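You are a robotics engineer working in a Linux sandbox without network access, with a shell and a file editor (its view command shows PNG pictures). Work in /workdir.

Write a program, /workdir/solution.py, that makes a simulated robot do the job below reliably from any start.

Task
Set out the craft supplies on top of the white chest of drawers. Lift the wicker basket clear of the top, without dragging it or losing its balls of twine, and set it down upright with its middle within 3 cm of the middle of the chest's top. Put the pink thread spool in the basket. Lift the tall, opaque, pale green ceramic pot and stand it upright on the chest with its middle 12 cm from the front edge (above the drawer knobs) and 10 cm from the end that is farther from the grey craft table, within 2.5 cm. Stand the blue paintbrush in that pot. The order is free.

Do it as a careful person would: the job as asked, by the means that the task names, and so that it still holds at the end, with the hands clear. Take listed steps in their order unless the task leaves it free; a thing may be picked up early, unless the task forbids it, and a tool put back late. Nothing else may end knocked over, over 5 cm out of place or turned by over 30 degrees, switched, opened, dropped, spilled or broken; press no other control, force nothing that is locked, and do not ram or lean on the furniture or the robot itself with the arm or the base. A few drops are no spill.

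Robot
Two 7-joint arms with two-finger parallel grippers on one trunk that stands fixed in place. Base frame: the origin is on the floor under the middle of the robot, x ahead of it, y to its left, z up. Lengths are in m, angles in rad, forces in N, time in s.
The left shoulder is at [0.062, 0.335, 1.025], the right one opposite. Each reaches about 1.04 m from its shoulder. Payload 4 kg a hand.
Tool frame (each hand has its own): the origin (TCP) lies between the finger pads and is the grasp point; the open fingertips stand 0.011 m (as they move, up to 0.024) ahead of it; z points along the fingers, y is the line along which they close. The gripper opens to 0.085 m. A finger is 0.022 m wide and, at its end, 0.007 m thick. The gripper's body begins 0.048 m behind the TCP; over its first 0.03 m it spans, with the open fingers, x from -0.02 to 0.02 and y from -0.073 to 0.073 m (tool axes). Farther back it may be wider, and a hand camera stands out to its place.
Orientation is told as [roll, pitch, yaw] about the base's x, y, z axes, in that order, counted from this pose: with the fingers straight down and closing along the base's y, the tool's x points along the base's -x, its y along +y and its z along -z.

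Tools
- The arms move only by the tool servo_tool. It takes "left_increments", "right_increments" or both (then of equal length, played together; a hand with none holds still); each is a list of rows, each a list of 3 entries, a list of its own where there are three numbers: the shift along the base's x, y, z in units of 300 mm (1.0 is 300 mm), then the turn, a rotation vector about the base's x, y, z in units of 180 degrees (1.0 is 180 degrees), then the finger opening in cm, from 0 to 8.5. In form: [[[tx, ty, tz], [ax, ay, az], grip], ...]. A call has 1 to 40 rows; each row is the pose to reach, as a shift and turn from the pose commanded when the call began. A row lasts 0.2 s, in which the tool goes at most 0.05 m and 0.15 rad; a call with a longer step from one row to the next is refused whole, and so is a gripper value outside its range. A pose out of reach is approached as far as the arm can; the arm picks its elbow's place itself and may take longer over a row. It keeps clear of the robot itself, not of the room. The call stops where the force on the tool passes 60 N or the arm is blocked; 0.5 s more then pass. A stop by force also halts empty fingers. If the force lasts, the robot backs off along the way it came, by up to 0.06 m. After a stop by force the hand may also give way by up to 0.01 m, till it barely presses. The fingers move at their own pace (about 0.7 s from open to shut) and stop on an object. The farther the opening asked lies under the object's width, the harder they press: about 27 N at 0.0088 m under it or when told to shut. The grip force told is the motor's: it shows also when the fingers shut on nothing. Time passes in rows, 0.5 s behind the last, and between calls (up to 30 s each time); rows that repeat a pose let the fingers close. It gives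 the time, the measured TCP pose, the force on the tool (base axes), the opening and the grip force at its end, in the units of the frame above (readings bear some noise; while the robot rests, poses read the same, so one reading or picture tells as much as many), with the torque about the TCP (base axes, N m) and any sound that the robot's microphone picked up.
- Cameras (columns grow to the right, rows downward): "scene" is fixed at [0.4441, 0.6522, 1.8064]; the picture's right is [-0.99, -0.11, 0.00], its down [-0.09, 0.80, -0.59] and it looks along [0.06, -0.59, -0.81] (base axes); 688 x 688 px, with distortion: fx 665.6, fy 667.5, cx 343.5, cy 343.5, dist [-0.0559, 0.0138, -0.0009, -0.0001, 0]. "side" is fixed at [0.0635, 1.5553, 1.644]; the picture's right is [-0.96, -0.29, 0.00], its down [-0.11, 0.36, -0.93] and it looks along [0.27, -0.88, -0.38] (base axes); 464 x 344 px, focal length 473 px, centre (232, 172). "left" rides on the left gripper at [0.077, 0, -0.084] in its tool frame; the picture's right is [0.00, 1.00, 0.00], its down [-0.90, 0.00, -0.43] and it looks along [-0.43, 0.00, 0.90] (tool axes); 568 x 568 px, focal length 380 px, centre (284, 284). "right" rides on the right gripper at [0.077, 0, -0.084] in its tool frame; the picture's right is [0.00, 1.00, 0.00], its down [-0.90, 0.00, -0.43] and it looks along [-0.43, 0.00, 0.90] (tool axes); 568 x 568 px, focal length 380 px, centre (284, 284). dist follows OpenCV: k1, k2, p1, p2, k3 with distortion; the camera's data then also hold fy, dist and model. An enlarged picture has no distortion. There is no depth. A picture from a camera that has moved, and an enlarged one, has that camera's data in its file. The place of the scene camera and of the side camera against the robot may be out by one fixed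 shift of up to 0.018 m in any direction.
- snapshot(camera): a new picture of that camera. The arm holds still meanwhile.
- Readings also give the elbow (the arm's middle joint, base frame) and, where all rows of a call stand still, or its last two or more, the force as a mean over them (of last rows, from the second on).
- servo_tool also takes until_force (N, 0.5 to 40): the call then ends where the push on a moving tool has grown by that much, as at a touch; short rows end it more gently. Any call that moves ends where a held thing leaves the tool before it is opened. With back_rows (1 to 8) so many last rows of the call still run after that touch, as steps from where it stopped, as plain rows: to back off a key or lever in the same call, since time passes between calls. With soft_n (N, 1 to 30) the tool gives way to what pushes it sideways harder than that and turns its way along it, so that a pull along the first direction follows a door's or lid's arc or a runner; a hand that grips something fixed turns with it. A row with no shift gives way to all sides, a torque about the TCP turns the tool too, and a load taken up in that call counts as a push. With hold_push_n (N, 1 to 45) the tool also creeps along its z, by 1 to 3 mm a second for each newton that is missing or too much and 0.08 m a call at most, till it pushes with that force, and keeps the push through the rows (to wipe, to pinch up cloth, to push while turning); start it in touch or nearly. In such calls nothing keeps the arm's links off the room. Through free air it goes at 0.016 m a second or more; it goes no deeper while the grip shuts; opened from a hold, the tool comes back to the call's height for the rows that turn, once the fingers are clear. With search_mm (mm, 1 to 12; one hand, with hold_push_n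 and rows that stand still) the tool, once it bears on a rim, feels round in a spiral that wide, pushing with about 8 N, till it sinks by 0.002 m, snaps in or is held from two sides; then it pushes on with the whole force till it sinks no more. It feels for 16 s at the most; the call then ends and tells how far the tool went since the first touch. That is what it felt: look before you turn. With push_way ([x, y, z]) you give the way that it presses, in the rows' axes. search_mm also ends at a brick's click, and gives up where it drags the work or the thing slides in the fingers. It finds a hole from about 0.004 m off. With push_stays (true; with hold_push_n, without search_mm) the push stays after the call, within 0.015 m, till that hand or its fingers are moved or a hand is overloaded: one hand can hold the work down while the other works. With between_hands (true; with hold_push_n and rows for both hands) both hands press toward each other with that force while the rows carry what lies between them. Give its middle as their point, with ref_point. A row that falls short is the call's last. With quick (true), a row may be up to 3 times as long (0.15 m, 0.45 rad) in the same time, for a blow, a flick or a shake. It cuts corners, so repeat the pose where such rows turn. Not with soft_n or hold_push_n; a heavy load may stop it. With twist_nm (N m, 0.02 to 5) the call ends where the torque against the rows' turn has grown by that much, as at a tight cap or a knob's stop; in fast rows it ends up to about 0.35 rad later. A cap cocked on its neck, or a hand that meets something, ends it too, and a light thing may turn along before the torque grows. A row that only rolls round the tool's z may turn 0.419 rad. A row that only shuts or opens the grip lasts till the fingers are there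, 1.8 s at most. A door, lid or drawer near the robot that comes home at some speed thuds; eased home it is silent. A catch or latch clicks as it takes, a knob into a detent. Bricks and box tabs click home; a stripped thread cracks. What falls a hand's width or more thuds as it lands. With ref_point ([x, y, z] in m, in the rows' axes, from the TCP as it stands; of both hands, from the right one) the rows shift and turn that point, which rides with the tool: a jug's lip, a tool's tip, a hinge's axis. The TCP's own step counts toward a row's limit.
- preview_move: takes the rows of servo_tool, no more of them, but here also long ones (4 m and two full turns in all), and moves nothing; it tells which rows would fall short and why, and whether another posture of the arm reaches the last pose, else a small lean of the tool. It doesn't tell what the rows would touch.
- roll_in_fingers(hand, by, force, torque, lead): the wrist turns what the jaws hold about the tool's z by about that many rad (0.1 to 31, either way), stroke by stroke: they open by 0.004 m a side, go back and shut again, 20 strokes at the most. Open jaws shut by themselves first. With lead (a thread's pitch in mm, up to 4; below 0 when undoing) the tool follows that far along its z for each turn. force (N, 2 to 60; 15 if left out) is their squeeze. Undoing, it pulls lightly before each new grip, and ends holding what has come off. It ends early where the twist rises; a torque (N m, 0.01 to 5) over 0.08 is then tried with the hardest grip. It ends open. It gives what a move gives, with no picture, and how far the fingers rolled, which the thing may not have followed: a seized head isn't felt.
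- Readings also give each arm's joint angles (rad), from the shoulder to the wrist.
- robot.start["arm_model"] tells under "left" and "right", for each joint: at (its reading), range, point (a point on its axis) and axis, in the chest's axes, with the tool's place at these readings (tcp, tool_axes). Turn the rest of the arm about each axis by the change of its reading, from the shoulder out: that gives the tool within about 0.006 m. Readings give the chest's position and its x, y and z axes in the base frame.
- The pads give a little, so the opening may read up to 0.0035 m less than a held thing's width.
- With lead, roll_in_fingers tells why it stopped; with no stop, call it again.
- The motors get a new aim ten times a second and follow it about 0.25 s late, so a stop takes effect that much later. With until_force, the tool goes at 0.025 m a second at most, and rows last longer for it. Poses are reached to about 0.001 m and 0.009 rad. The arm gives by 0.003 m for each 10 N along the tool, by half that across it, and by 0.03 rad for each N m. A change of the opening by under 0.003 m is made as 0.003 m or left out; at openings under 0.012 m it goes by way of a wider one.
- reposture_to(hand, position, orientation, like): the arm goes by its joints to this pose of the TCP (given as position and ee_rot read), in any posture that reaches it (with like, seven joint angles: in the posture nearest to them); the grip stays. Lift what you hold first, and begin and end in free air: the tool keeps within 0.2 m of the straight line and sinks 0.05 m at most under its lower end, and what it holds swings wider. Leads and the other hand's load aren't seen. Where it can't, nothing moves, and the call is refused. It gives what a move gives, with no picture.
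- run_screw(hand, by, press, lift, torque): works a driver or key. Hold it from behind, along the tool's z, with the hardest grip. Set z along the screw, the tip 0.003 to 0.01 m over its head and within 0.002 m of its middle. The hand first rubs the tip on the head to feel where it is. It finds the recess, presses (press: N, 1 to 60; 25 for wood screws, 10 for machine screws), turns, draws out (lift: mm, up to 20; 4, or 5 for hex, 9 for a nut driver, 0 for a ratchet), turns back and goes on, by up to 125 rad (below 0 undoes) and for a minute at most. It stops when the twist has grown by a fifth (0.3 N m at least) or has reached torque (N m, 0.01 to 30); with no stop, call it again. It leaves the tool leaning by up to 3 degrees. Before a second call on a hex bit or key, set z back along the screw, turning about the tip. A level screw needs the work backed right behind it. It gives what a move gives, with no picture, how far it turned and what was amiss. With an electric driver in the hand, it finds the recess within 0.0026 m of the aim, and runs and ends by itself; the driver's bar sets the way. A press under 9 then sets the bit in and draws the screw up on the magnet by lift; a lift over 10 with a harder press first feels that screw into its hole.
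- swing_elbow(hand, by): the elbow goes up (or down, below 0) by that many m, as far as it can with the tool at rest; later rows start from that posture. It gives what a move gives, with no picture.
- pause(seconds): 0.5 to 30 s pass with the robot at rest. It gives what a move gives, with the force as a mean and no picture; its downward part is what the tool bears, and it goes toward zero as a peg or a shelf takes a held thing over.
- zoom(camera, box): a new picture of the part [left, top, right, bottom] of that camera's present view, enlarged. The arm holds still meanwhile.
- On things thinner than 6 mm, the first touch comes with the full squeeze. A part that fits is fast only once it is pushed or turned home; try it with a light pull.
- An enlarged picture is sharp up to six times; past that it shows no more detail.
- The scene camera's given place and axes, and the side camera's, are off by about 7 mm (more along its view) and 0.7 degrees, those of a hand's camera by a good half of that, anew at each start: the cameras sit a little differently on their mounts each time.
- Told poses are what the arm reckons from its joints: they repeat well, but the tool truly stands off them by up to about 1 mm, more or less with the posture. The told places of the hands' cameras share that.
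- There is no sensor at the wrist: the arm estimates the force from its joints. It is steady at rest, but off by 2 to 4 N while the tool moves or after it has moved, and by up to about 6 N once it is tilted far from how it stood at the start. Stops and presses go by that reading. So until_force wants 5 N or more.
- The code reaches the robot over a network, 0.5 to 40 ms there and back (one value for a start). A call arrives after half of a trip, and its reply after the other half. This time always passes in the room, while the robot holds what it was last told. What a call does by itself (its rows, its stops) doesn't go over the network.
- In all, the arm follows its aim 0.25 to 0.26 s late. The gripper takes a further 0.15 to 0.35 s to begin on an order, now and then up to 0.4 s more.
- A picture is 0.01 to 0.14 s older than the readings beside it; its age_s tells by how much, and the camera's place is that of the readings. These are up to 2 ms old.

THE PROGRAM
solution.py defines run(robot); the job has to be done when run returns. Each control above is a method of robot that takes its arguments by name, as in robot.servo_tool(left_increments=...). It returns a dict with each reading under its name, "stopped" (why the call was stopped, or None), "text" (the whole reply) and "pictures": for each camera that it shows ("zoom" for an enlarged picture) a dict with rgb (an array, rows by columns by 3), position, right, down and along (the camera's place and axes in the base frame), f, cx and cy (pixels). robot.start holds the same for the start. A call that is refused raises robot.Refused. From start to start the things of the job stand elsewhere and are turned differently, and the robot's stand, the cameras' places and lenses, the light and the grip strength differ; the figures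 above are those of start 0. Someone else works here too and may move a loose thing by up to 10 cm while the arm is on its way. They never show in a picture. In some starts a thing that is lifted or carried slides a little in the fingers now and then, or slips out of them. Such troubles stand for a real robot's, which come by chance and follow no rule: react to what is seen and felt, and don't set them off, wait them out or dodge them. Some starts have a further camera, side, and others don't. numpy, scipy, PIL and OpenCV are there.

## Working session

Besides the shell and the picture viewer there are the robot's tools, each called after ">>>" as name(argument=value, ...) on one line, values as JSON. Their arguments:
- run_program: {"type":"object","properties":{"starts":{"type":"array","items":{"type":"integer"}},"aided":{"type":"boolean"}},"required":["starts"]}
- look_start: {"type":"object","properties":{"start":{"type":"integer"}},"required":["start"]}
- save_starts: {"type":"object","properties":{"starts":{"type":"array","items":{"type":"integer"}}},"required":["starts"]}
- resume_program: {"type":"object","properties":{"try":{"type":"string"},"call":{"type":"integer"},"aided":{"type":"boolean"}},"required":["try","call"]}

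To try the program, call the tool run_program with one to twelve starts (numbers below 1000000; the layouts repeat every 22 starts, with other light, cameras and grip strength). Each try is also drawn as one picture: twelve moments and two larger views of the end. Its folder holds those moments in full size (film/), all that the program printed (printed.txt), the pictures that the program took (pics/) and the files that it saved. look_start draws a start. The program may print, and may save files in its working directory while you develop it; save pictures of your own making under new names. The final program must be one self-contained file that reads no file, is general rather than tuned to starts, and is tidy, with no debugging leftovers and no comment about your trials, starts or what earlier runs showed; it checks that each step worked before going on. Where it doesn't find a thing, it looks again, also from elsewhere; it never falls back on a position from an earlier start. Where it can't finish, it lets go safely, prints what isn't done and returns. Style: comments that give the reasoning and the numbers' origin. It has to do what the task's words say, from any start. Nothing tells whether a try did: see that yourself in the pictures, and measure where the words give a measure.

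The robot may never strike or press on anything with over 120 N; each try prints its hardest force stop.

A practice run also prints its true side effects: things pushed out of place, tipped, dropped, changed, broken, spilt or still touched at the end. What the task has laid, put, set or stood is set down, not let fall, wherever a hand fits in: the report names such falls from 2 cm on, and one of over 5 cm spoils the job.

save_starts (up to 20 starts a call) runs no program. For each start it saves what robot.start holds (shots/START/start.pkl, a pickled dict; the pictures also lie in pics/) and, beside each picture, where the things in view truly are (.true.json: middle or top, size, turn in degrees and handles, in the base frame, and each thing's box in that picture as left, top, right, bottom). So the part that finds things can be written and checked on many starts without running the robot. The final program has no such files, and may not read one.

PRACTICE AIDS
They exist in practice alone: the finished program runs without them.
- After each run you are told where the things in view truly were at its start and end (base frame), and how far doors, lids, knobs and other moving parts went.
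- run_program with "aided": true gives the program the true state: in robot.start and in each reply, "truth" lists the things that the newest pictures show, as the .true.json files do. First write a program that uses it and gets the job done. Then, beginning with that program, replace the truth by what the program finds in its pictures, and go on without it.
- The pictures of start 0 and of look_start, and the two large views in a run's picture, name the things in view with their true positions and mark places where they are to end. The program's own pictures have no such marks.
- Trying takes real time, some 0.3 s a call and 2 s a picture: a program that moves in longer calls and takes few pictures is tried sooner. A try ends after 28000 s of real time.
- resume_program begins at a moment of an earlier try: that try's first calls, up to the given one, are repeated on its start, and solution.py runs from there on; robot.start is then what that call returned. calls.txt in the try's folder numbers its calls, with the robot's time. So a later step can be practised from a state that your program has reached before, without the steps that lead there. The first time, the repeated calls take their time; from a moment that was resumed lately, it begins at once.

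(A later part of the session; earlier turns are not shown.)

View /workdir/dev/m_scene_0.jpg

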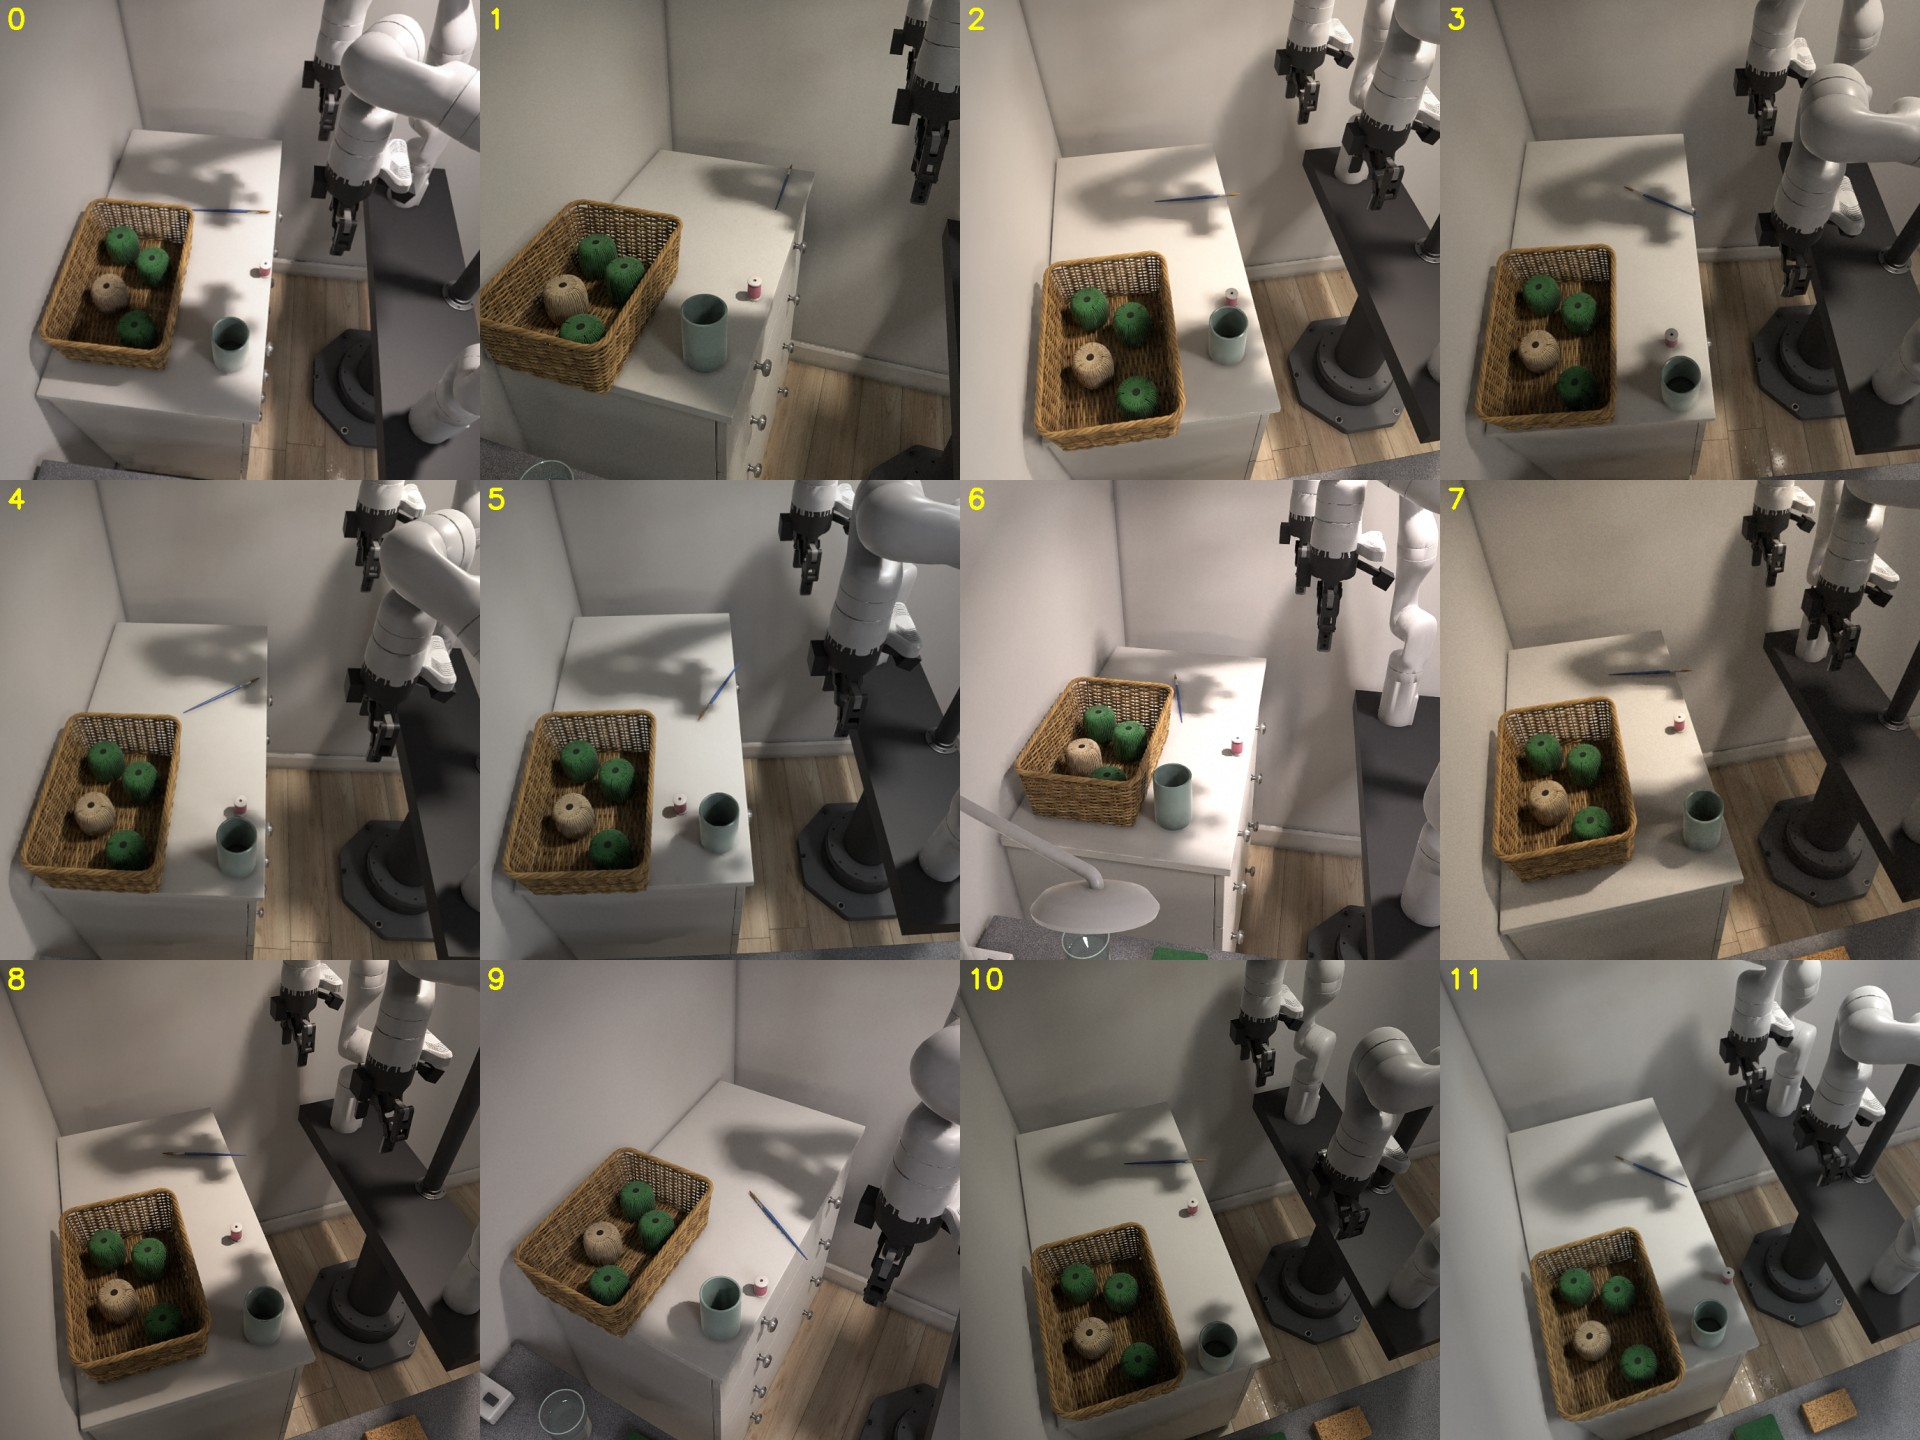

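View /workdir/dev/m_scene_12.jpg

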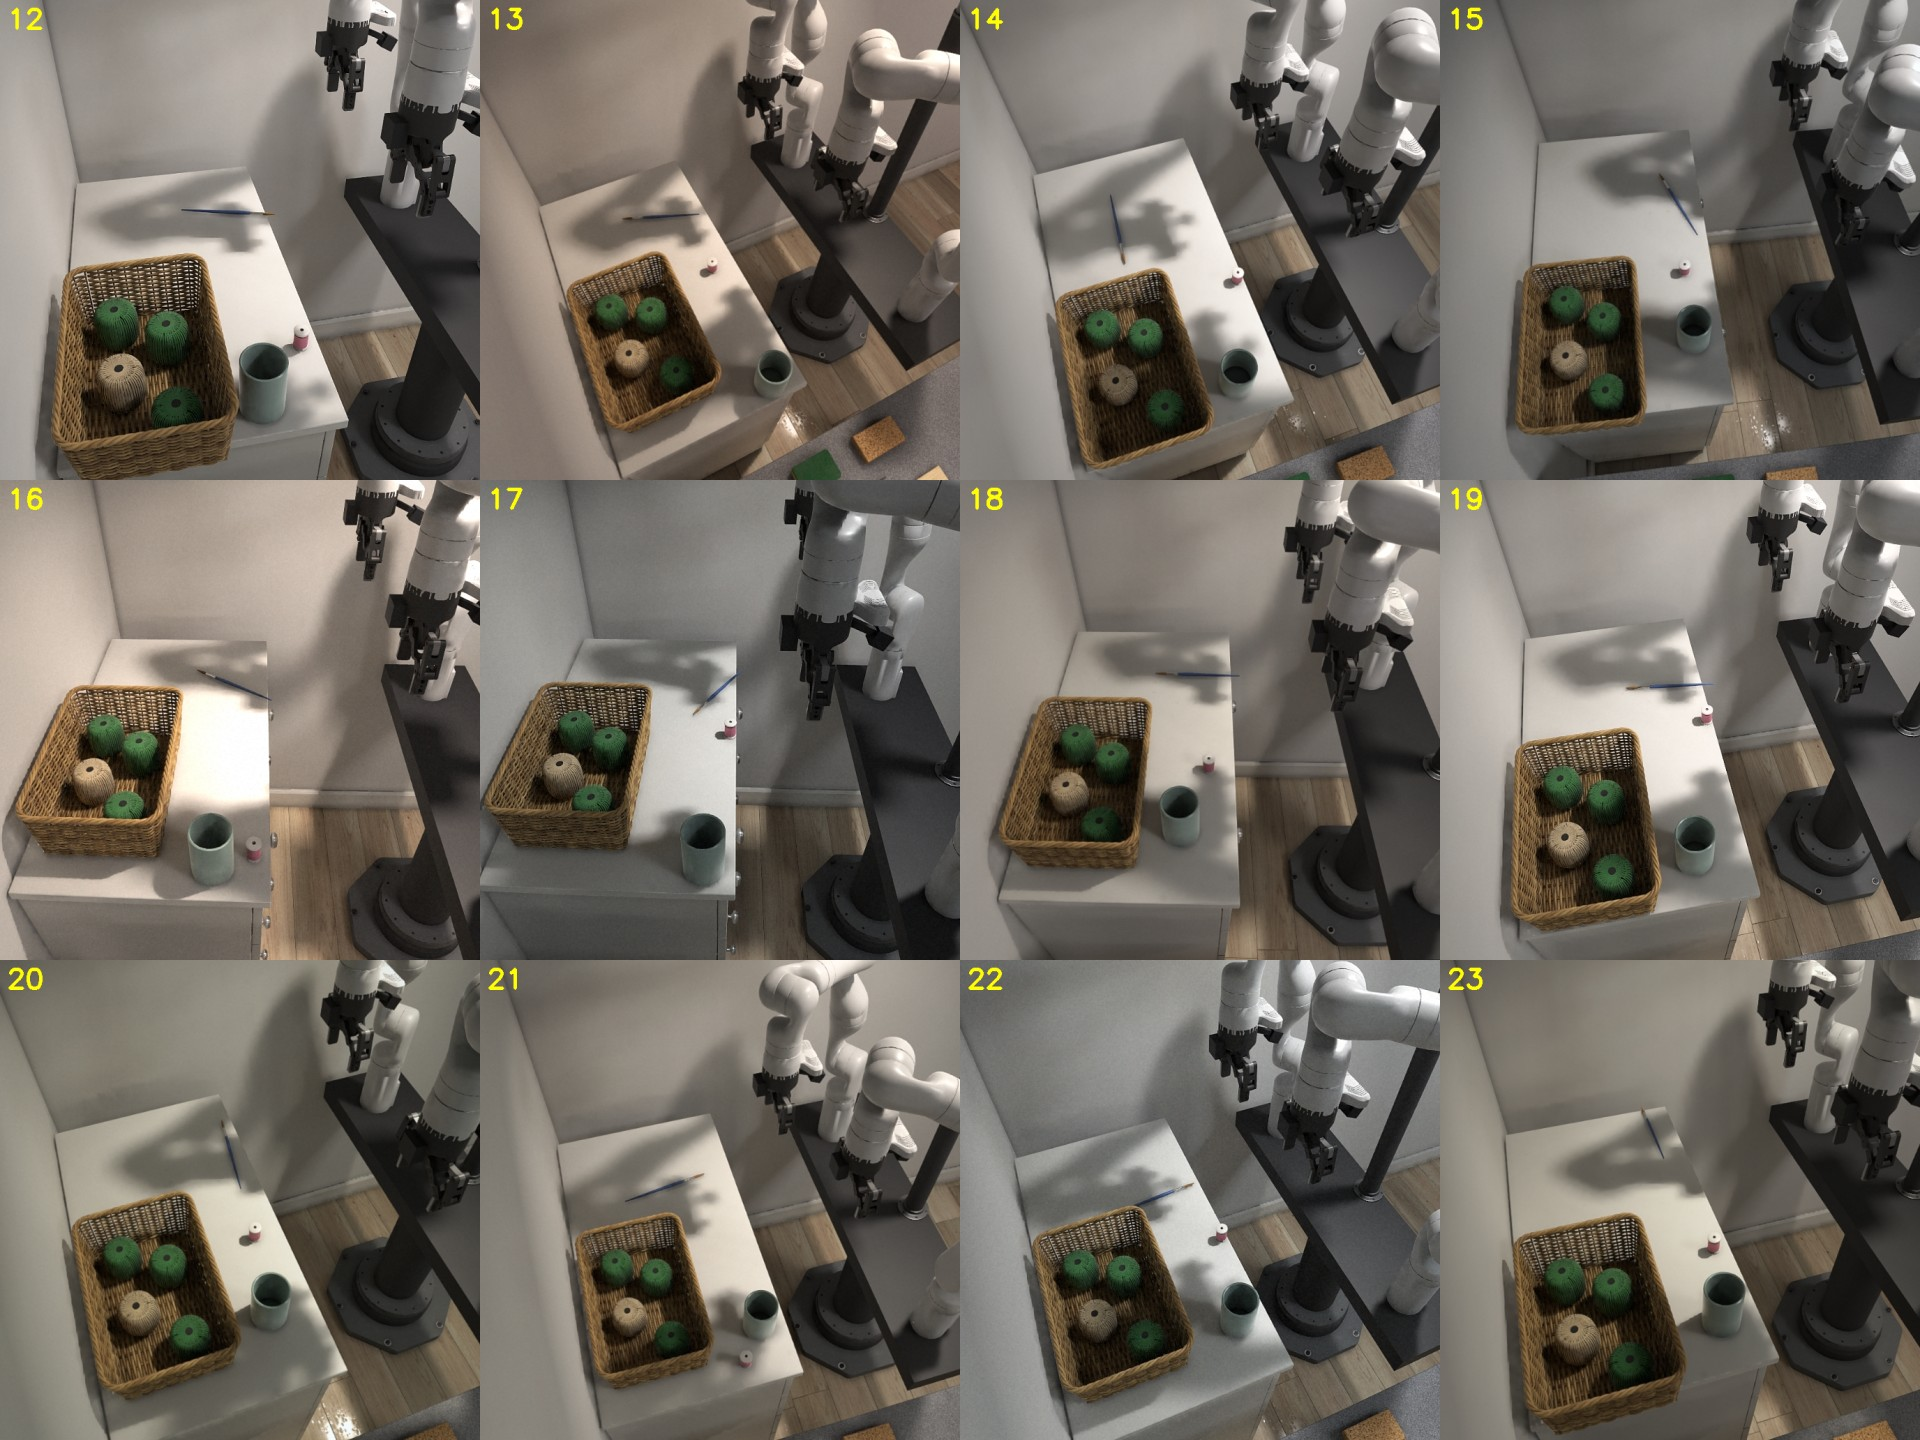

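```bash
cd /workdir; cat > dev/tr.py <<'E'
import json,pickle,numpy as np,glob
def truth(n):
    T={}
    for f in glob.glob(f'/workdir/shots/{n}/pics/*.true.json'):
        for t in json.load(open(f))['things']: T[t['name']]=t
    return T
def start(n): return pickle.load(open(f'/workdir/shots/{n}/start.pkl','rb'))
if __name__=='__main__':
  for n in range(40):
    T=truth(n); s=start(n)
    c=T['chest of drawers top']
    o=f"{n:2d} top{c['top']} {c['yaw']}"
    for k in ['wicker basket','thread spool','brush pot','art brush']:
        t=T.get(k)
        o+=f" {k.split()[1][:5]}{t['centre'][:2]} {t['yaw']:.0f}"+(f" tilt{t['tilt']}" if t['tilt'] else '') if t else ' NONE'
    print(o, [k for k in T if k not in ['wicker basket','thread spool','brush pot','art brush','chest of drawers top']], len(s['pictures']))
  print(set((k,tuple(t['size'])) for n in range(40) for k,t in truth(n).items()))
  for n in range(24):
    s=start(n); print(n,s['left_position'],s['right_position'],s['pictures']['scene']['position'],s['pictures']['scene']['along'],s['pictures']['scene']['f'],s['pictures']['scene']['rgb'].shape,s['pictures']['left']['f'],s['pictures']['left']['rgb'].shape,s['chest position'])
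E
python3 dev/tr.py
```

```text
 0 top[0.66, 0.0, 0.86] -90.0 baske[0.74, 0.16] -90 spool[0.451, 0.062] -105 pot[0.505, 0.273] 48 brush[0.562, -0.113] -176 [] 4
 1 top[0.76, 0.0, 0.86] -90.0 baske[0.84, 0.265] -90 spool[0.571, 0.131] -180 pot[0.613, 0.299] 92 brush[0.599, -0.295] -89 [] 4
 2 top[0.71, 0.0, 0.86] -90.0 baske[0.79, 0.261] -90 spool[0.536, 0.156] 57 pot[0.566, 0.264] -176 brush[0.56, -0.176] 177 [] 4
 3 top[0.71, 0.0, 0.86] -90.0 baske[0.79, 0.234] -90 spool[0.561, 0.235] 63 pot[0.551, 0.345] -173 brush[0.561, -0.146] -31 [] 4
 4 top[0.76, 0.0, 0.86] -90.0 baske[0.84, 0.242] -90 spool[0.588, 0.217] -68 pot[0.59, 0.329] -126 brush[0.648, -0.113] -146 [] 4
 5 top[0.71, 0.0, 0.86] -90.0 baske[0.79, 0.251] -90 spool[0.623, 0.24] 170 pot[0.547, 0.306] -3 brush[0.526, -0.091] 60 [] 4
 6 top[0.66, 0.0, 0.86] -90.0 baske[0.74, 0.172] -90 spool[0.466, 0.059] 175 pot[0.564, 0.288] -1 brush[0.644, -0.146] -74 [] 4
 7 top[0.76, 0.0, 0.86] -90.0 baske[0.84, 0.16] -90 spool[0.571, 0.005] 68 pot[0.591, 0.294] -19 brush[0.603, -0.209] 170 [] 4
 8 top[0.71, 0.0, 0.86] -90.0 baske[0.79, 0.171] -90 spool[0.55, 0.082] 82 pot[0.566, 0.313] -127 brush[0.553, -0.205] -18 [] 4
 9 top[0.76, 0.0, 0.86] -90.0 baske[0.84, 0.263] -90 spool[0.557, 0.206] 67 pot[0.591, 0.306] -167 brush[0.602, 0.03] -31 [] 4
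10 top[0.71, 0.0, 0.86] -90.0 baske[0.79, 0.24] -90 spool[0.531, 0.0] -162 pot[0.595, 0.361] -180 brush[0.553, -0.172] 165 [] 4
11 top[0.71, 0.0, 0.86] -90.0 baske[0.79, 0.265] -90 spool[0.497, 0.234] -176 pot[0.585, 0.336] 133 brush[0.575, -0.128] -46 [] 4
12 top[0.71, 0.0, 0.86] -90.0 baske[0.79, 0.272] -90 spool[0.519, 0.238] 98 pot[0.614, 0.346] 89 brush[0.573, -0.191] 162 [] 4
13 top[0.71, 0.0, 0.86] -90.0 baske[0.79, 0.164] -90 spool[0.553, 0.028] -143 pot[0.562, 0.358] 162 brush[0.613, -0.2] -21 [] 4
14 top[0.66, 0.0, 0.86] -90.0 baske[0.74, 0.243] -90 spool[0.452, 0.095] -126 pot[0.54, 0.323] 44 brush[0.694, -0.146] 87 [] 4
15 top[0.76, 0.0, 0.86] -90.0 baske[0.84, 0.261] -90 spool[0.605, 0.077] 103 pot[0.605, 0.248] 7 brush[0.599, -0.131] -69 [] 4
16 top[0.76, 0.0, 0.86] -90.0 baske[0.84, 0.163] -90 spool[0.566, 0.313] 72 pot[0.637, 0.339] -5 brush[0.623, -0.186] -30 [] 4
17 top[0.71, 0.0, 0.86] -90.0 baske[0.79, 0.161] -90 spool[0.499, 0.006] 114 pot[0.541, 0.351] 107 brush[0.53, -0.155] 59 [] 4
18 top[0.71, 0.0, 0.86] -90.0 baske[0.79, 0.175] -90 spool[0.544, 0.098] 2 pot[0.599, 0.252] -112 brush[0.574, -0.211] 0 [] 4
19 top[0.71, 0.0, 0.86] -90.0 baske[0.79, 0.236] -90 spool[0.499, -0.023] 156 pot[0.594, 0.307] 43 brush[0.565, -0.146] -6 [] 4
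20 top[0.76, 0.0, 0.86] -90.0 baske[0.84, 0.157] -90 spool[0.601, 0.066] -165 pot[0.636, 0.243] 81 brush[0.573, -0.183] -96 [] 4
21 top[0.66, 0.0, 0.86] -90.0 baske[0.74, 0.169] -90 spool[0.553, 0.345] 95 pot[0.498, 0.269] 1 brush[0.621, -0.169] -173 [] 4
22 top[0.66, 0.0, 0.86] -90.0 baske[0.74, 0.16] -90 spool[0.451, 0.062] -105 pot[0.505, 0.273] 48 brush[0.562, -0.113] -176 [] 4
23 top[0.76, 0.0, 0.86] -90.0 baske[0.84, 0.265] -90 spool[0.571, 0.131] -180 pot[0.613, 0.299] 92 brush[0.599, -0.295] -89 [] 4
24 top[0.71, 0.0, 0.86] -90.0 baske[0.79, 0.261] -90 spool[0.536, 0.156] 57 pot[0.566, 0.264] -176 brush[0.56, -0.176] 177 [] 4
25 top[0.71, 0.0, 0.86] -90.0 baske[0.79, 0.234] -90 spool[0.561, 0.235] 63 pot[0.551, 0.345] -173 brush[0.561, -0.146] -31 [] 4
26 top[0.76, 0.0, 0.86] -90.0 baske[0.84, 0.242] -90 spool[0.588, 0.217] -68 pot[0.59, 0.329] -125 brush[0.648, -0.113] -146 [] 4
27 top[0.71, 0.0, 0.86] -90.0 baske[0.79, 0.251] -90 spool[0.623, 0.24] 171 pot[0.547, 0.306] -3 brush[0.526, -0.091] 60 [] 4
28 top[0.66, 0.0, 0.86] -90.0 baske[0.74, 0.172] -90 spool[0.466, 0.059] 175 pot[0.564, 0.288] -1 brush[0.644, -0.146] -74 ['ball of twine'] 4
29 top[0.76, 0.0, 0.86] -90.0 baske[0.84, 0.16] -90 spool[0.571, 0.005] 68 pot[0.591, 0.294] -19 brush[0.603, -0.209] 170 [] 4
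30 top[0.71, 0.0, 0.86] -90.0 baske[0.79, 0.171] -90 spool[0.55, 0.082] 82 pot[0.566, 0.313] -127 brush[0.553, -0.205] -18 [] 4
31 top[0.76, 0.0, 0.86] -90.0 baske[0.84, 0.263] -90 spool[0.557, 0.206] 67 pot[0.591, 0.306] -167 brush[0.602, 0.03] -31 [] 4
32 top[0.71, 0.0, 0.86] -90.0 baske[0.79, 0.24] -90 spool[0.531, 0.0] -162 pot[0.595, 0.361] -180 brush[0.553, -0.172] 165 [] 4
33 top[0.71, 0.0, 0.86] -90.0 baske[0.79, 0.265] -90 spool[0.497, 0.234] -176 pot[0.585, 0.336] 133 brush[0.575, -0.128] -46 [] 4
34 top[0.71, 0.0, 0.86] -90.0 baske[0.79, 0.272] -90 spool[0.519, 0.238] 98 pot[0.614, 0.346] 89 brush[0.573, -0.191] 162 [] 4
35 top[0.71, 0.0, 0.86] -90.0 baske[0.79, 0.164] -90 spool[0.553, 0.028] -143 pot[0.562, 0.358] 162 brush[0.613, -0.2] -21 [] 4
36 top[0.66, 0.0, 0.86] -90.0 baske[0.74, 0.243] -90 spool[0.452, 0.095] -126 pot[0.54, 0.323] 44 brush[0.694, -0.146] 87 ['ball of twine'] 4
37 top[0.76, 0.0, 0.86] -90.0 baske[0.84, 0.261] -90 spool[0.605, 0.077] 103 pot[0.605, 0.248] 7 brush[0.599, -0.131] -69 [] 4
38 top[0.76, 0.0, 0.86] -90.0 baske[0.84, 0.163] -90 spool[0.566, 0.313] 72 pot[0.637, 0.339] -4 brush[0.623, -0.186] -30 [] 4
39 top[0.71, 0.0, 0.86] -90.0 baske[0.79, 0.161] -90 spool[0.499, 0.006] 114 pot[0.541, 0.351] 107 brush[0.53, -0.154] 59 [] 4
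{('art brush', (0.225, 0.009, 0.01)), ('ball of twine', (0.073, 0.073, 0.07)), ('thread spool', (0.028, 0.028, 0.043)), ('chest of drawers top', (0.788, 0.438)), ('wicker basket', (0.36, 0.25, 0.13)), ('brush pot', (0.074, 0.074, 0.11))}
0 [0.3404, 0.1606, 1.1809] [0.3605, -0.106, 1.1813] [0.4441 0.6522 1.8064] [ 0.0648 -0.5888 -0.8057] 665.6 (688, 688, 3) 379.8 (568, 568, 3) [0.0002, -0.0001, 1.0246]
1 [0.3344, 0.1728, 1.1806] [0.3491, -0.1395, 1.1805] [0.4093 0.8624 1.5588] [ 0.2343 -0.7739 -0.5884] 747.9 (688, 688, 3) 379.8 (568, 568, 3) [-0.0001, -0.0, 1.0246]
2 [0.3302, 0.1802, 1.2093] [0.3641, -0.0954, 1.181] [0.684  0.7248 1.7868] [-0.0953 -0.634  -0.7674] 701.7 (688, 688, 3) 379.8 (568, 568, 3) [0.0, 0.0, 1.0248]
3 [0.3837, 0.2526, 1.1811] [0.369, -0.0719, 1.181] [0.5858 0.6401 1.8455] [-0.0412 -0.5692 -0.8212] 691.9 (688, 688, 3) 379.8 (568, 568, 3) [-0.0001, 0.0, 1.0248]
4 [0.3847, 0.2521, 1.1809] [0.3571, -0.1185, 1.2237] [0.5694 0.7283 1.7698] [ 0.0332 -0.6486 -0.7604] 692.7 (688, 688, 3) 379.8 (568, 568, 3) [0.0, -0.0001, 1.0249]
5 [0.3719, 0.2708, 1.2055] [0.3708, -0.0649, 1.2089] [0.5811 0.7364 1.7727] [-0.0285 -0.6531 -0.7568] 706.8 (688, 688, 3) 379.8 (568, 568, 3) [-0.0001, -0.0001, 1.0247]
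6 [0.3137, 0.2077, 1.2492] [0.3582, -0.1159, 1.21] [0.3637 1.1309 1.7164] [ 0.1457 -0.8112 -0.5664] 854.6 (688, 688, 3) 379.8 (568, 568, 3) [-0.0001, -0.0, 1.0248]
7 [0.3424, 0.1551, 1.1812] [0.3538, -0.1272, 1.1812] [0.7359 0.7433 1.7256] [-0.1521 -0.6703 -0.7264] 671.1 (688, 688, 3) 379.8 (568, 568, 3) [0.0, 0.0, 1.0248]
8 [0.3317, 0.1782, 1.2127] [0.3499, -0.1375, 1.1811] [0.7361 0.6958 1.7618] [-0.1943 -0.6285 -0.7532] 671.8 (688, 688, 3) 379.8 (568, 568, 3) [0.0, -0.0001, 1.0249]
9 [0.3566, 0.2904, 1.1809] [0.3698, -0.0702, 1.1806] [0.3601 0.724  1.7333] [ 0.3344 -0.5944 -0.7314] 722.8 (688, 688, 3) 379.8 (568, 568, 3) [-0.0001, -0.0001, 1.0248]
10 [0.3717, 0.2716, 1.181] [0.3581, -0.1145, 1.1809] [0.7291 0.6113 1.8547] [-0.174  -0.5335 -0.8277] 673.5 (688, 688, 3) 379.8 (568, 568, 3) [-0.0001, -0.0001, 1.0247]
11 [0.3293, 0.1818, 1.1815] [0.3714, -0.0588, 1.1809] [0.7447 0.6037 1.8843] [-0.1721 -0.5124 -0.8413] 657.8 (688, 688, 3) 379.8 (568, 568, 3) [0.0001, 0.0, 1.0249]
12 [0.3818, 0.2559, 1.1809] [0.3647, -0.0917, 1.1812] [0.7522 0.8547 1.6138] [-0.1473 -0.7733 -0.6167] 778.9 (688, 688, 3) 379.8 (568, 568, 3) [-0.0001, 0.0001, 1.0248]
13 [0.34, 0.1613, 1.1811] [0.36, -0.1096, 1.181] [0.7863 0.5791 1.8653] [-0.2486 -0.5209 -0.8166] 610.9 (688, 688, 3) 379.8 (568, 568, 3) [-0.0, -0.0001, 1.0248]
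14 [0.3235, 0.1923, 1.2277] [0.3694, -0.0708, 1.181] [0.6814 0.5713 1.8874] [-0.1637 -0.4978 -0.8517] 665.0 (688, 688, 3) 379.8 (568, 568, 3) [-0.0001, -0.0002, 1.0248]
15 [0.3385, 0.1641, 1.1816] [0.3575, -0.1176, 1.181] [0.6723 0.6028 1.9035] [-0.0609 -0.5079 -0.8593] 671.2 (688, 688, 3) 379.8 (568, 568, 3) [-0.0, 0.0, 1.0247]
16 [0.3288, 0.183, 1.1813] [0.3548, -0.1254, 1.2138] [0.5741 0.8118 1.6415] [ 0.0238 -0.7447 -0.667 ] 706.7 (688, 688, 3) 379.8 (568, 568, 3) [-0.0001, 0.0, 1.0246]
17 [0.3836, 0.2534, 1.1808] [0.352, -0.1331, 1.2153] [0.5127 0.8177 1.6267] [ 0.0161 -0.7541 -0.6566] 693.5 (688, 688, 3) 379.8 (568, 568, 3) [0.0, -0.0, 1.0248]
18 [0.3423, 0.1567, 1.1808] [0.3482, -0.142, 1.1813] [0.5607 0.7248 1.7257] [ 0.0161 -0.6658 -0.746 ] 674.4 (688, 688, 3) 379.8 (568, 568, 3) [0.0, -0.0001, 1.0248]
19 [0.3361, 0.1697, 1.1817] [0.3532, -0.1287, 1.181] [0.6796 0.6787 1.8011] [-0.1148 -0.6058 -0.7873] 704.1 (688, 688, 3) 379.8 (568, 568, 3) [-0.0001, 0.0, 1.0247]
20 [0.3929, 0.2381, 1.1808] [0.3637, -0.0944, 1.1802] [0.8348 0.6142 1.8289] [-0.1976 -0.5657 -0.8006] 720.8 (688, 688, 3) 379.8 (568, 568, 3) [0.0, -0.0002, 1.0248]
21 [0.3149, 0.2067, 1.2298] [0.3702, -0.0654, 1.1812] [0.7265 0.7721 2.1584] [-0.1519 -0.5401 -0.8278] 854.6 (688, 688, 3) 379.8 (568, 568, 3) [-0.0001, 0.0001, 1.0248]
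22 [0.3437, 0.1536, 1.1815] [0.3634, -0.0946, 1.1806] [0.727  0.6272 1.8216] [-0.2192 -0.5705 -0.7915] 667.6 (688, 688, 3) 379.8 (568, 568, 3) [-0.0002, 0.0002, 1.0249]
23 [0.3868, 0.2491, 1.1809] [0.3672, -0.0843, 1.1809] [0.8218 0.7547 1.7317] [-0.1879 -0.6631 -0.7245] 722.8 (688, 688, 3) 379.8 (568, 568, 3) [0.0, 0.0001, 1.025]
```

View /workdir/dev/m_right_0.jpg

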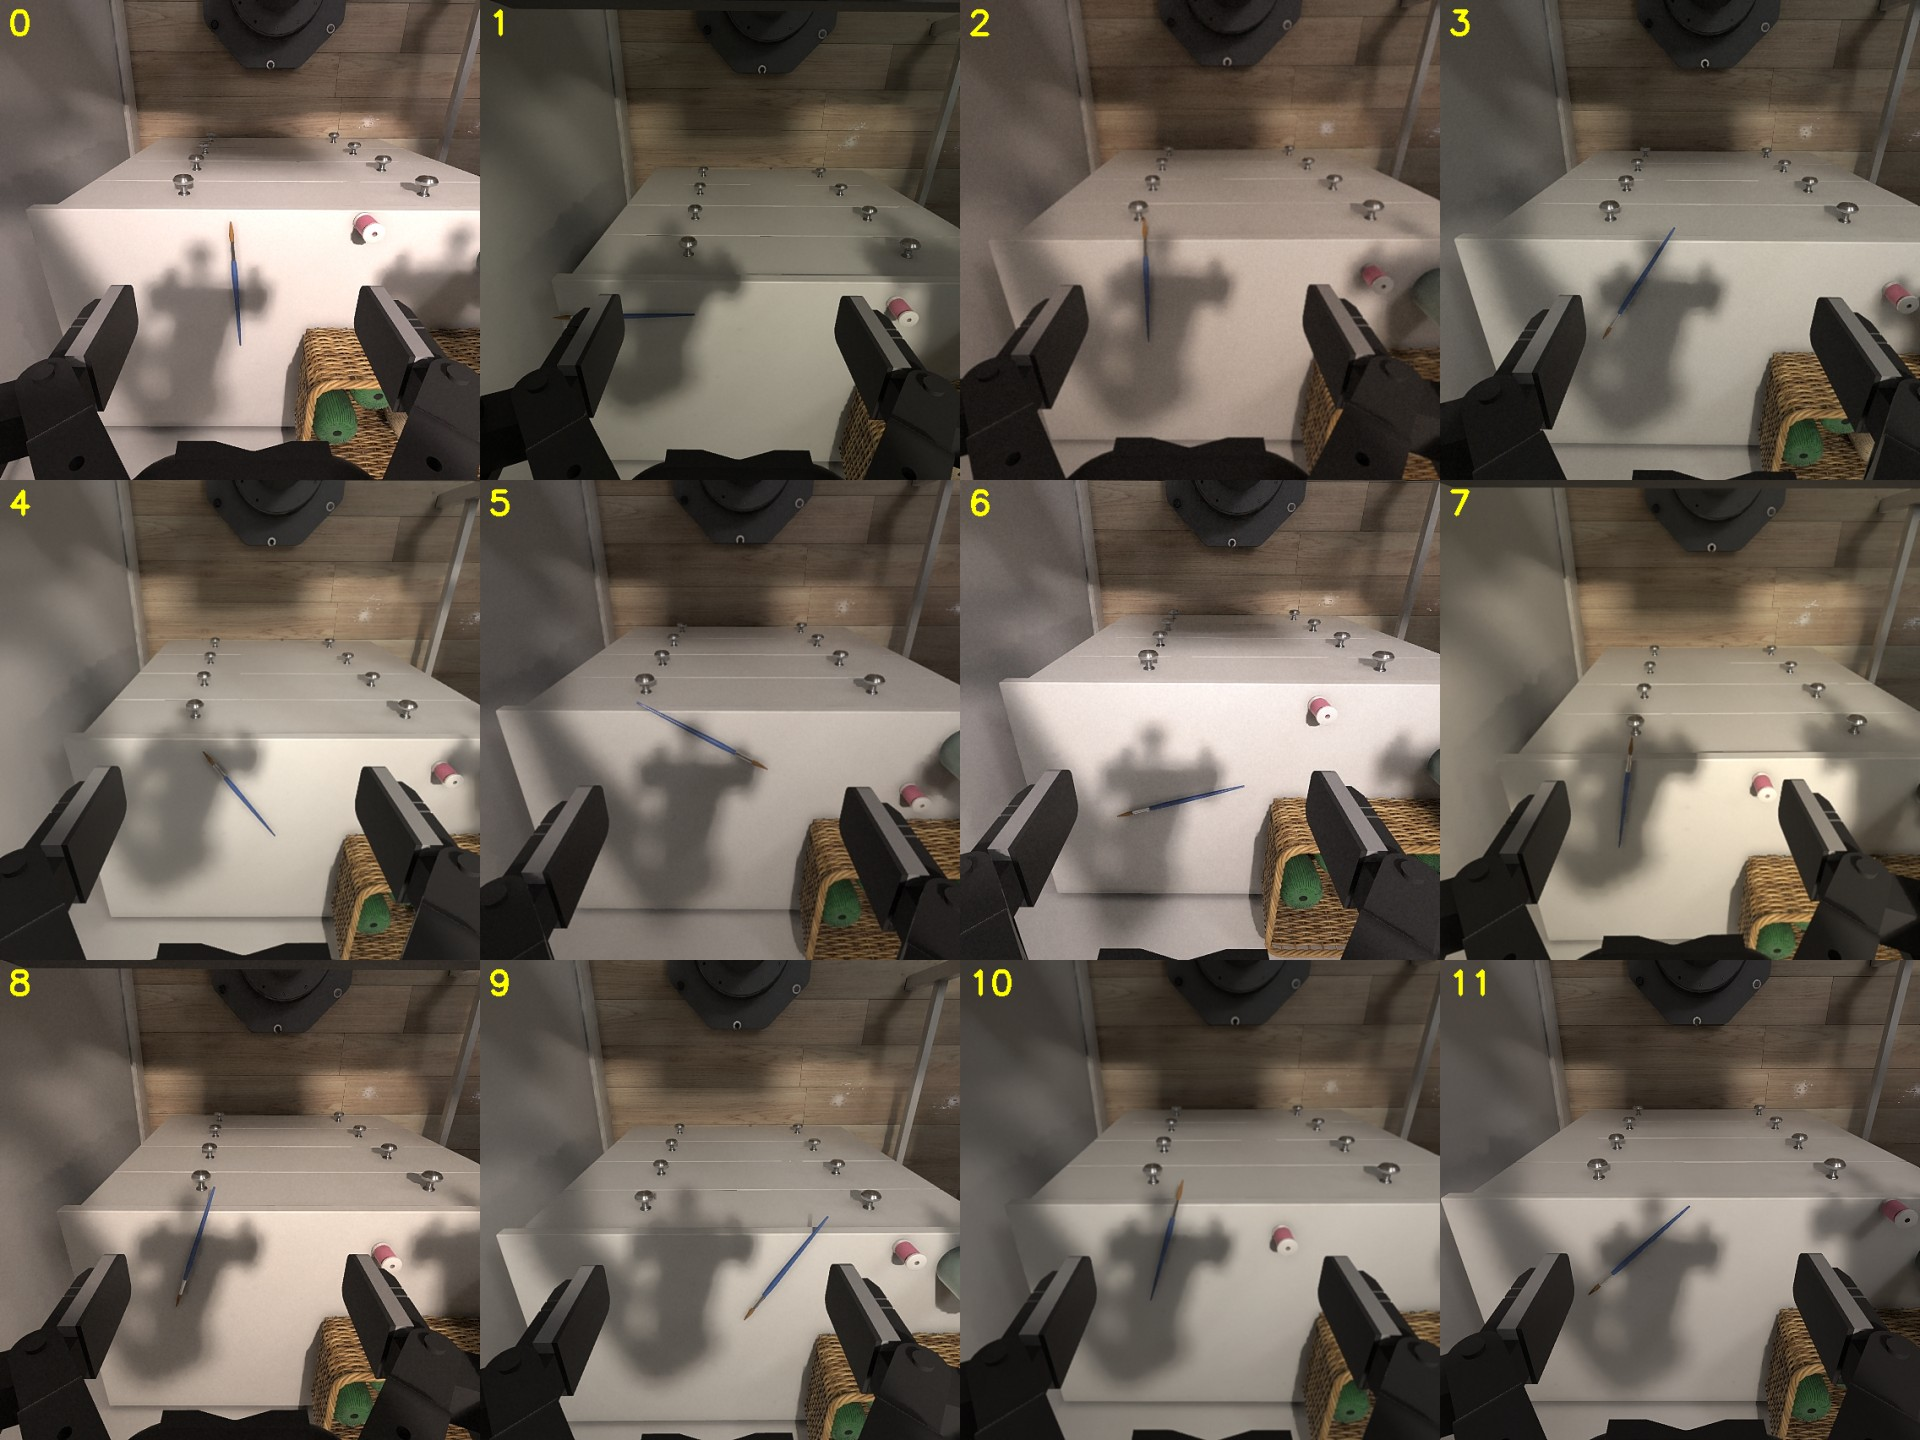

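View /workdir/dev/m_left_0.jpg

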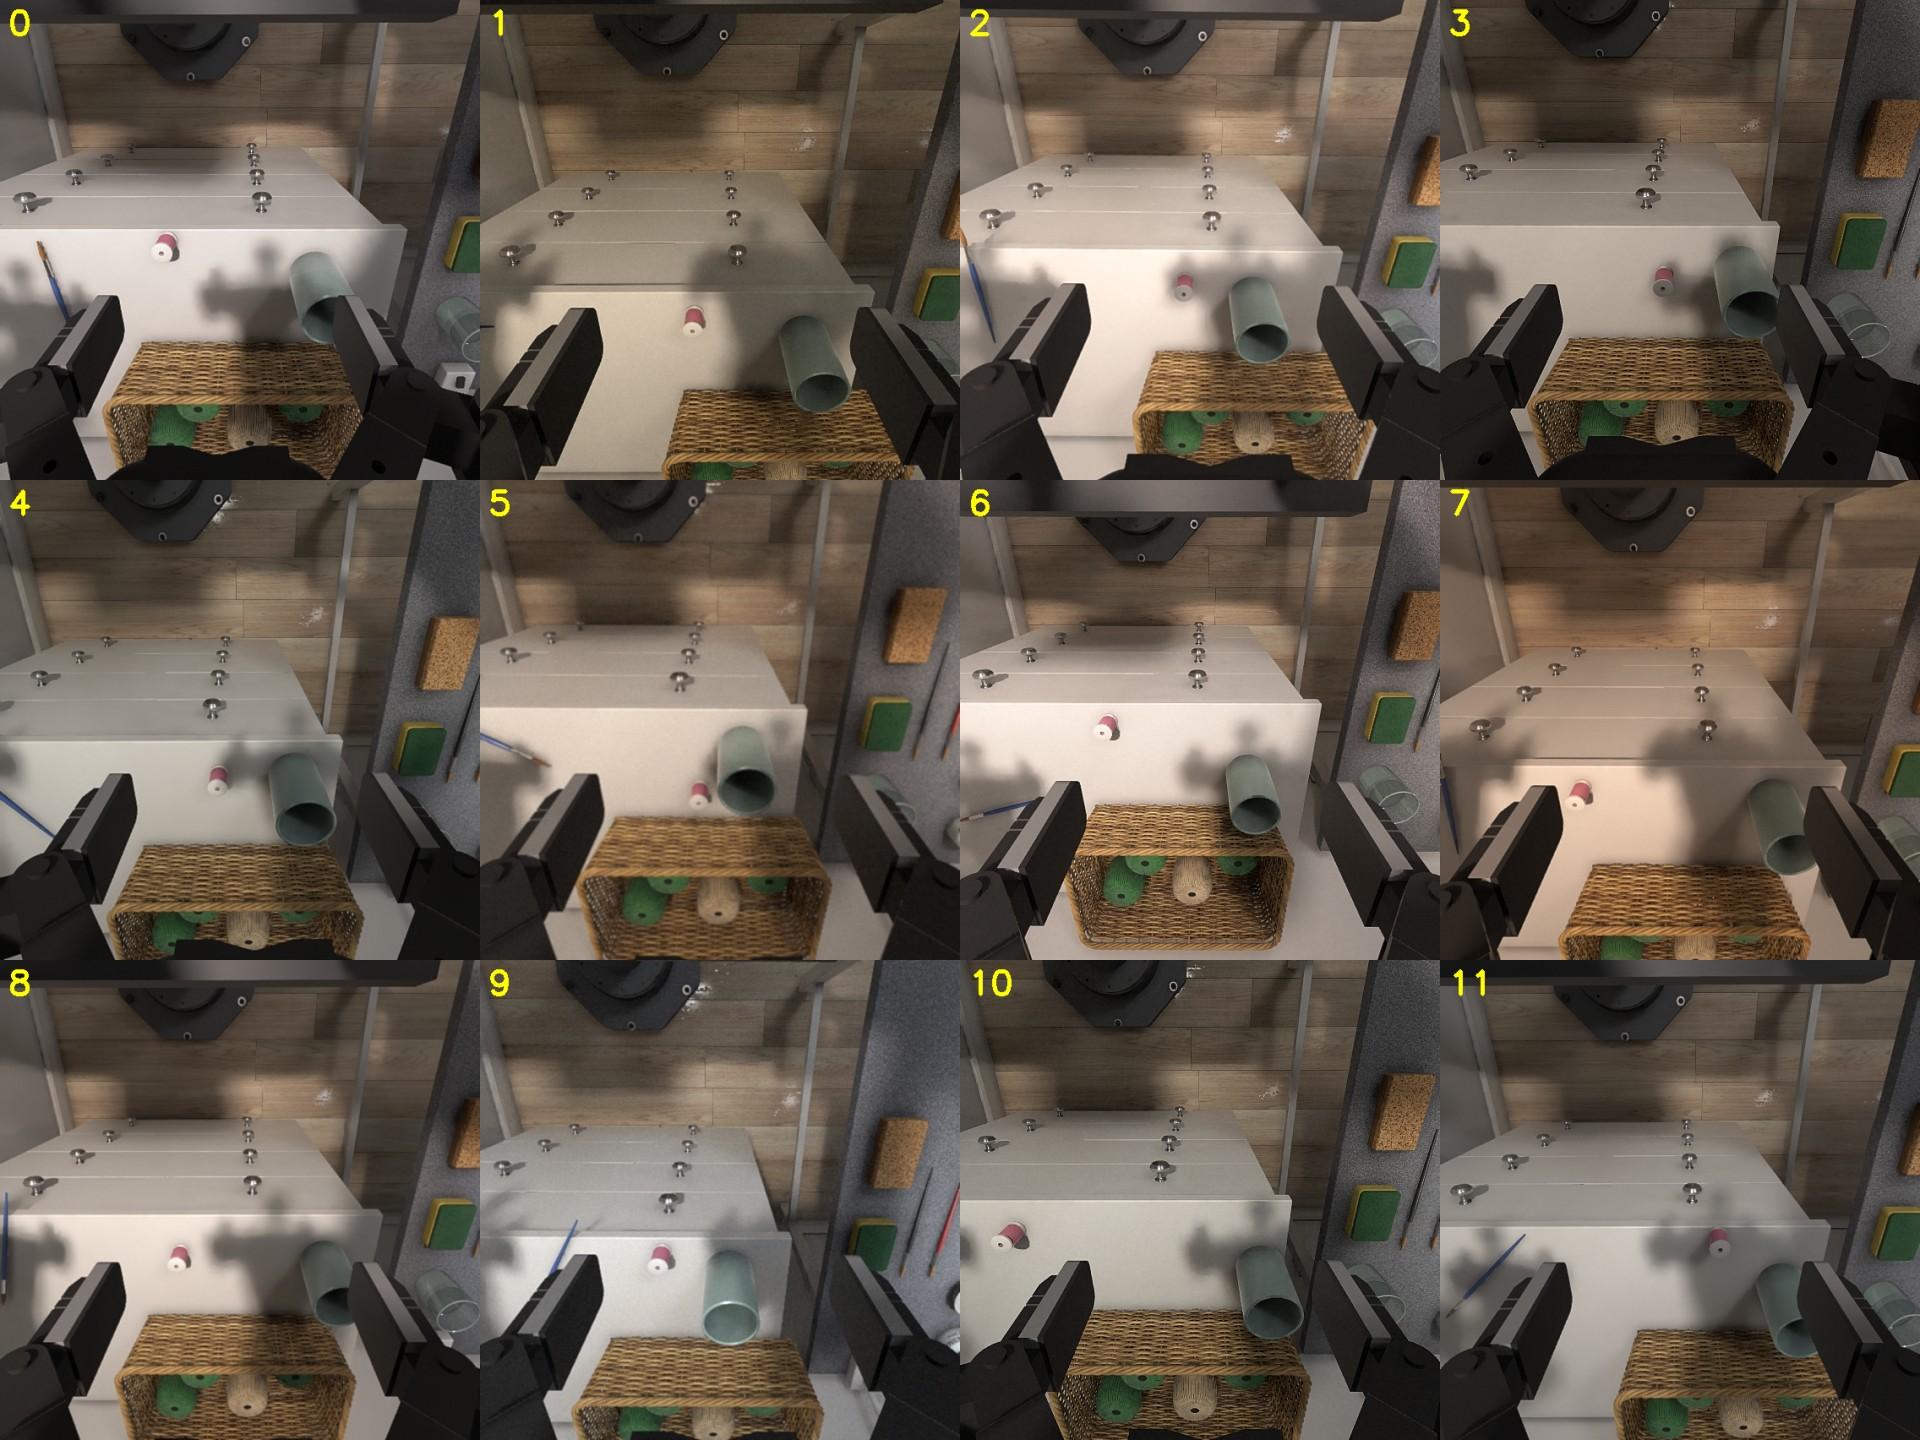

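View /workdir/shots/1/pics/000_side.png

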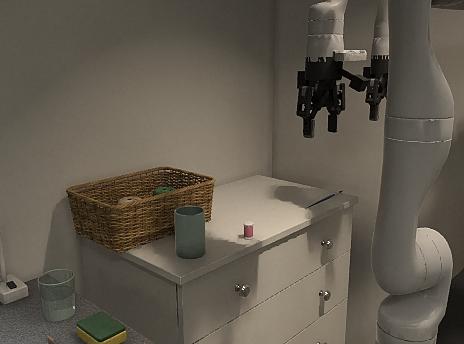

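```bash
cd /workdir; cat > solution.py <<'E'
import numpy as np
def run(robot):
    print(robot.start.get('truth'))
    r=robot.zoom(camera='side',box=[240,30,330,150]); print(r['text']); print({k:v for k,v in r['pictures']['zoom'].items() if k!='rgb'}, r['pictures']['zoom']['rgb'].shape)
    r=robot.zoom(camera='scene',box=[420,180,620,380]); print({k:v for k,v in r['pictures']['zoom'].items() if k!='rgb'}, r['pictures']['zoom']['rgb'].shape)
    r=robot.zoom(camera='scene',box=[40,270,310,540])
    rows=[[[0,0,0],[0,0,-k/24],8.5] for k in range(1,13)]
    r=robot.preview_move(left_increments=rows); print(r)
    r=robot.servo_tool(left_increments=rows); print(r['text'], list(r['pictures']), list(r))
    rows=[[[0,0,0],[0,0,k/24],8.5] for k in range(1,13)]
    r=robot.preview_move(left_increments=rows); print(r)
    r=robot.servo_tool(left_increments=rows); print(r['text'], list(r['pictures']))
    r=robot.servo_tool(left_increments=rows); print(r['text'], list(r['pictures']))
    r=robot.zoom(camera='side',box=[240,30,330,150])
    r=robot.snapshot(camera='left'); print(r['text'])
    r=robot.servo_tool(left_increments=[[[0,0,0],[0,0,0],3.0]]); print(r['text'], list(r['pictures']))
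    r=robot.zoom(camera='side',box=[240,30,330,150])
    r=robot.snapshot(camera='left')
    r=robot.servo_tool(left_increments=[[[0,0,0],[0,0,0],0.0]]); print(r['text'], list(r['pictures']))
    r=robot.zoom(camera='side',box=[240,30,330,150])
    r=robot.snapshot(camera='left')
E
```

```text
(no output)
```

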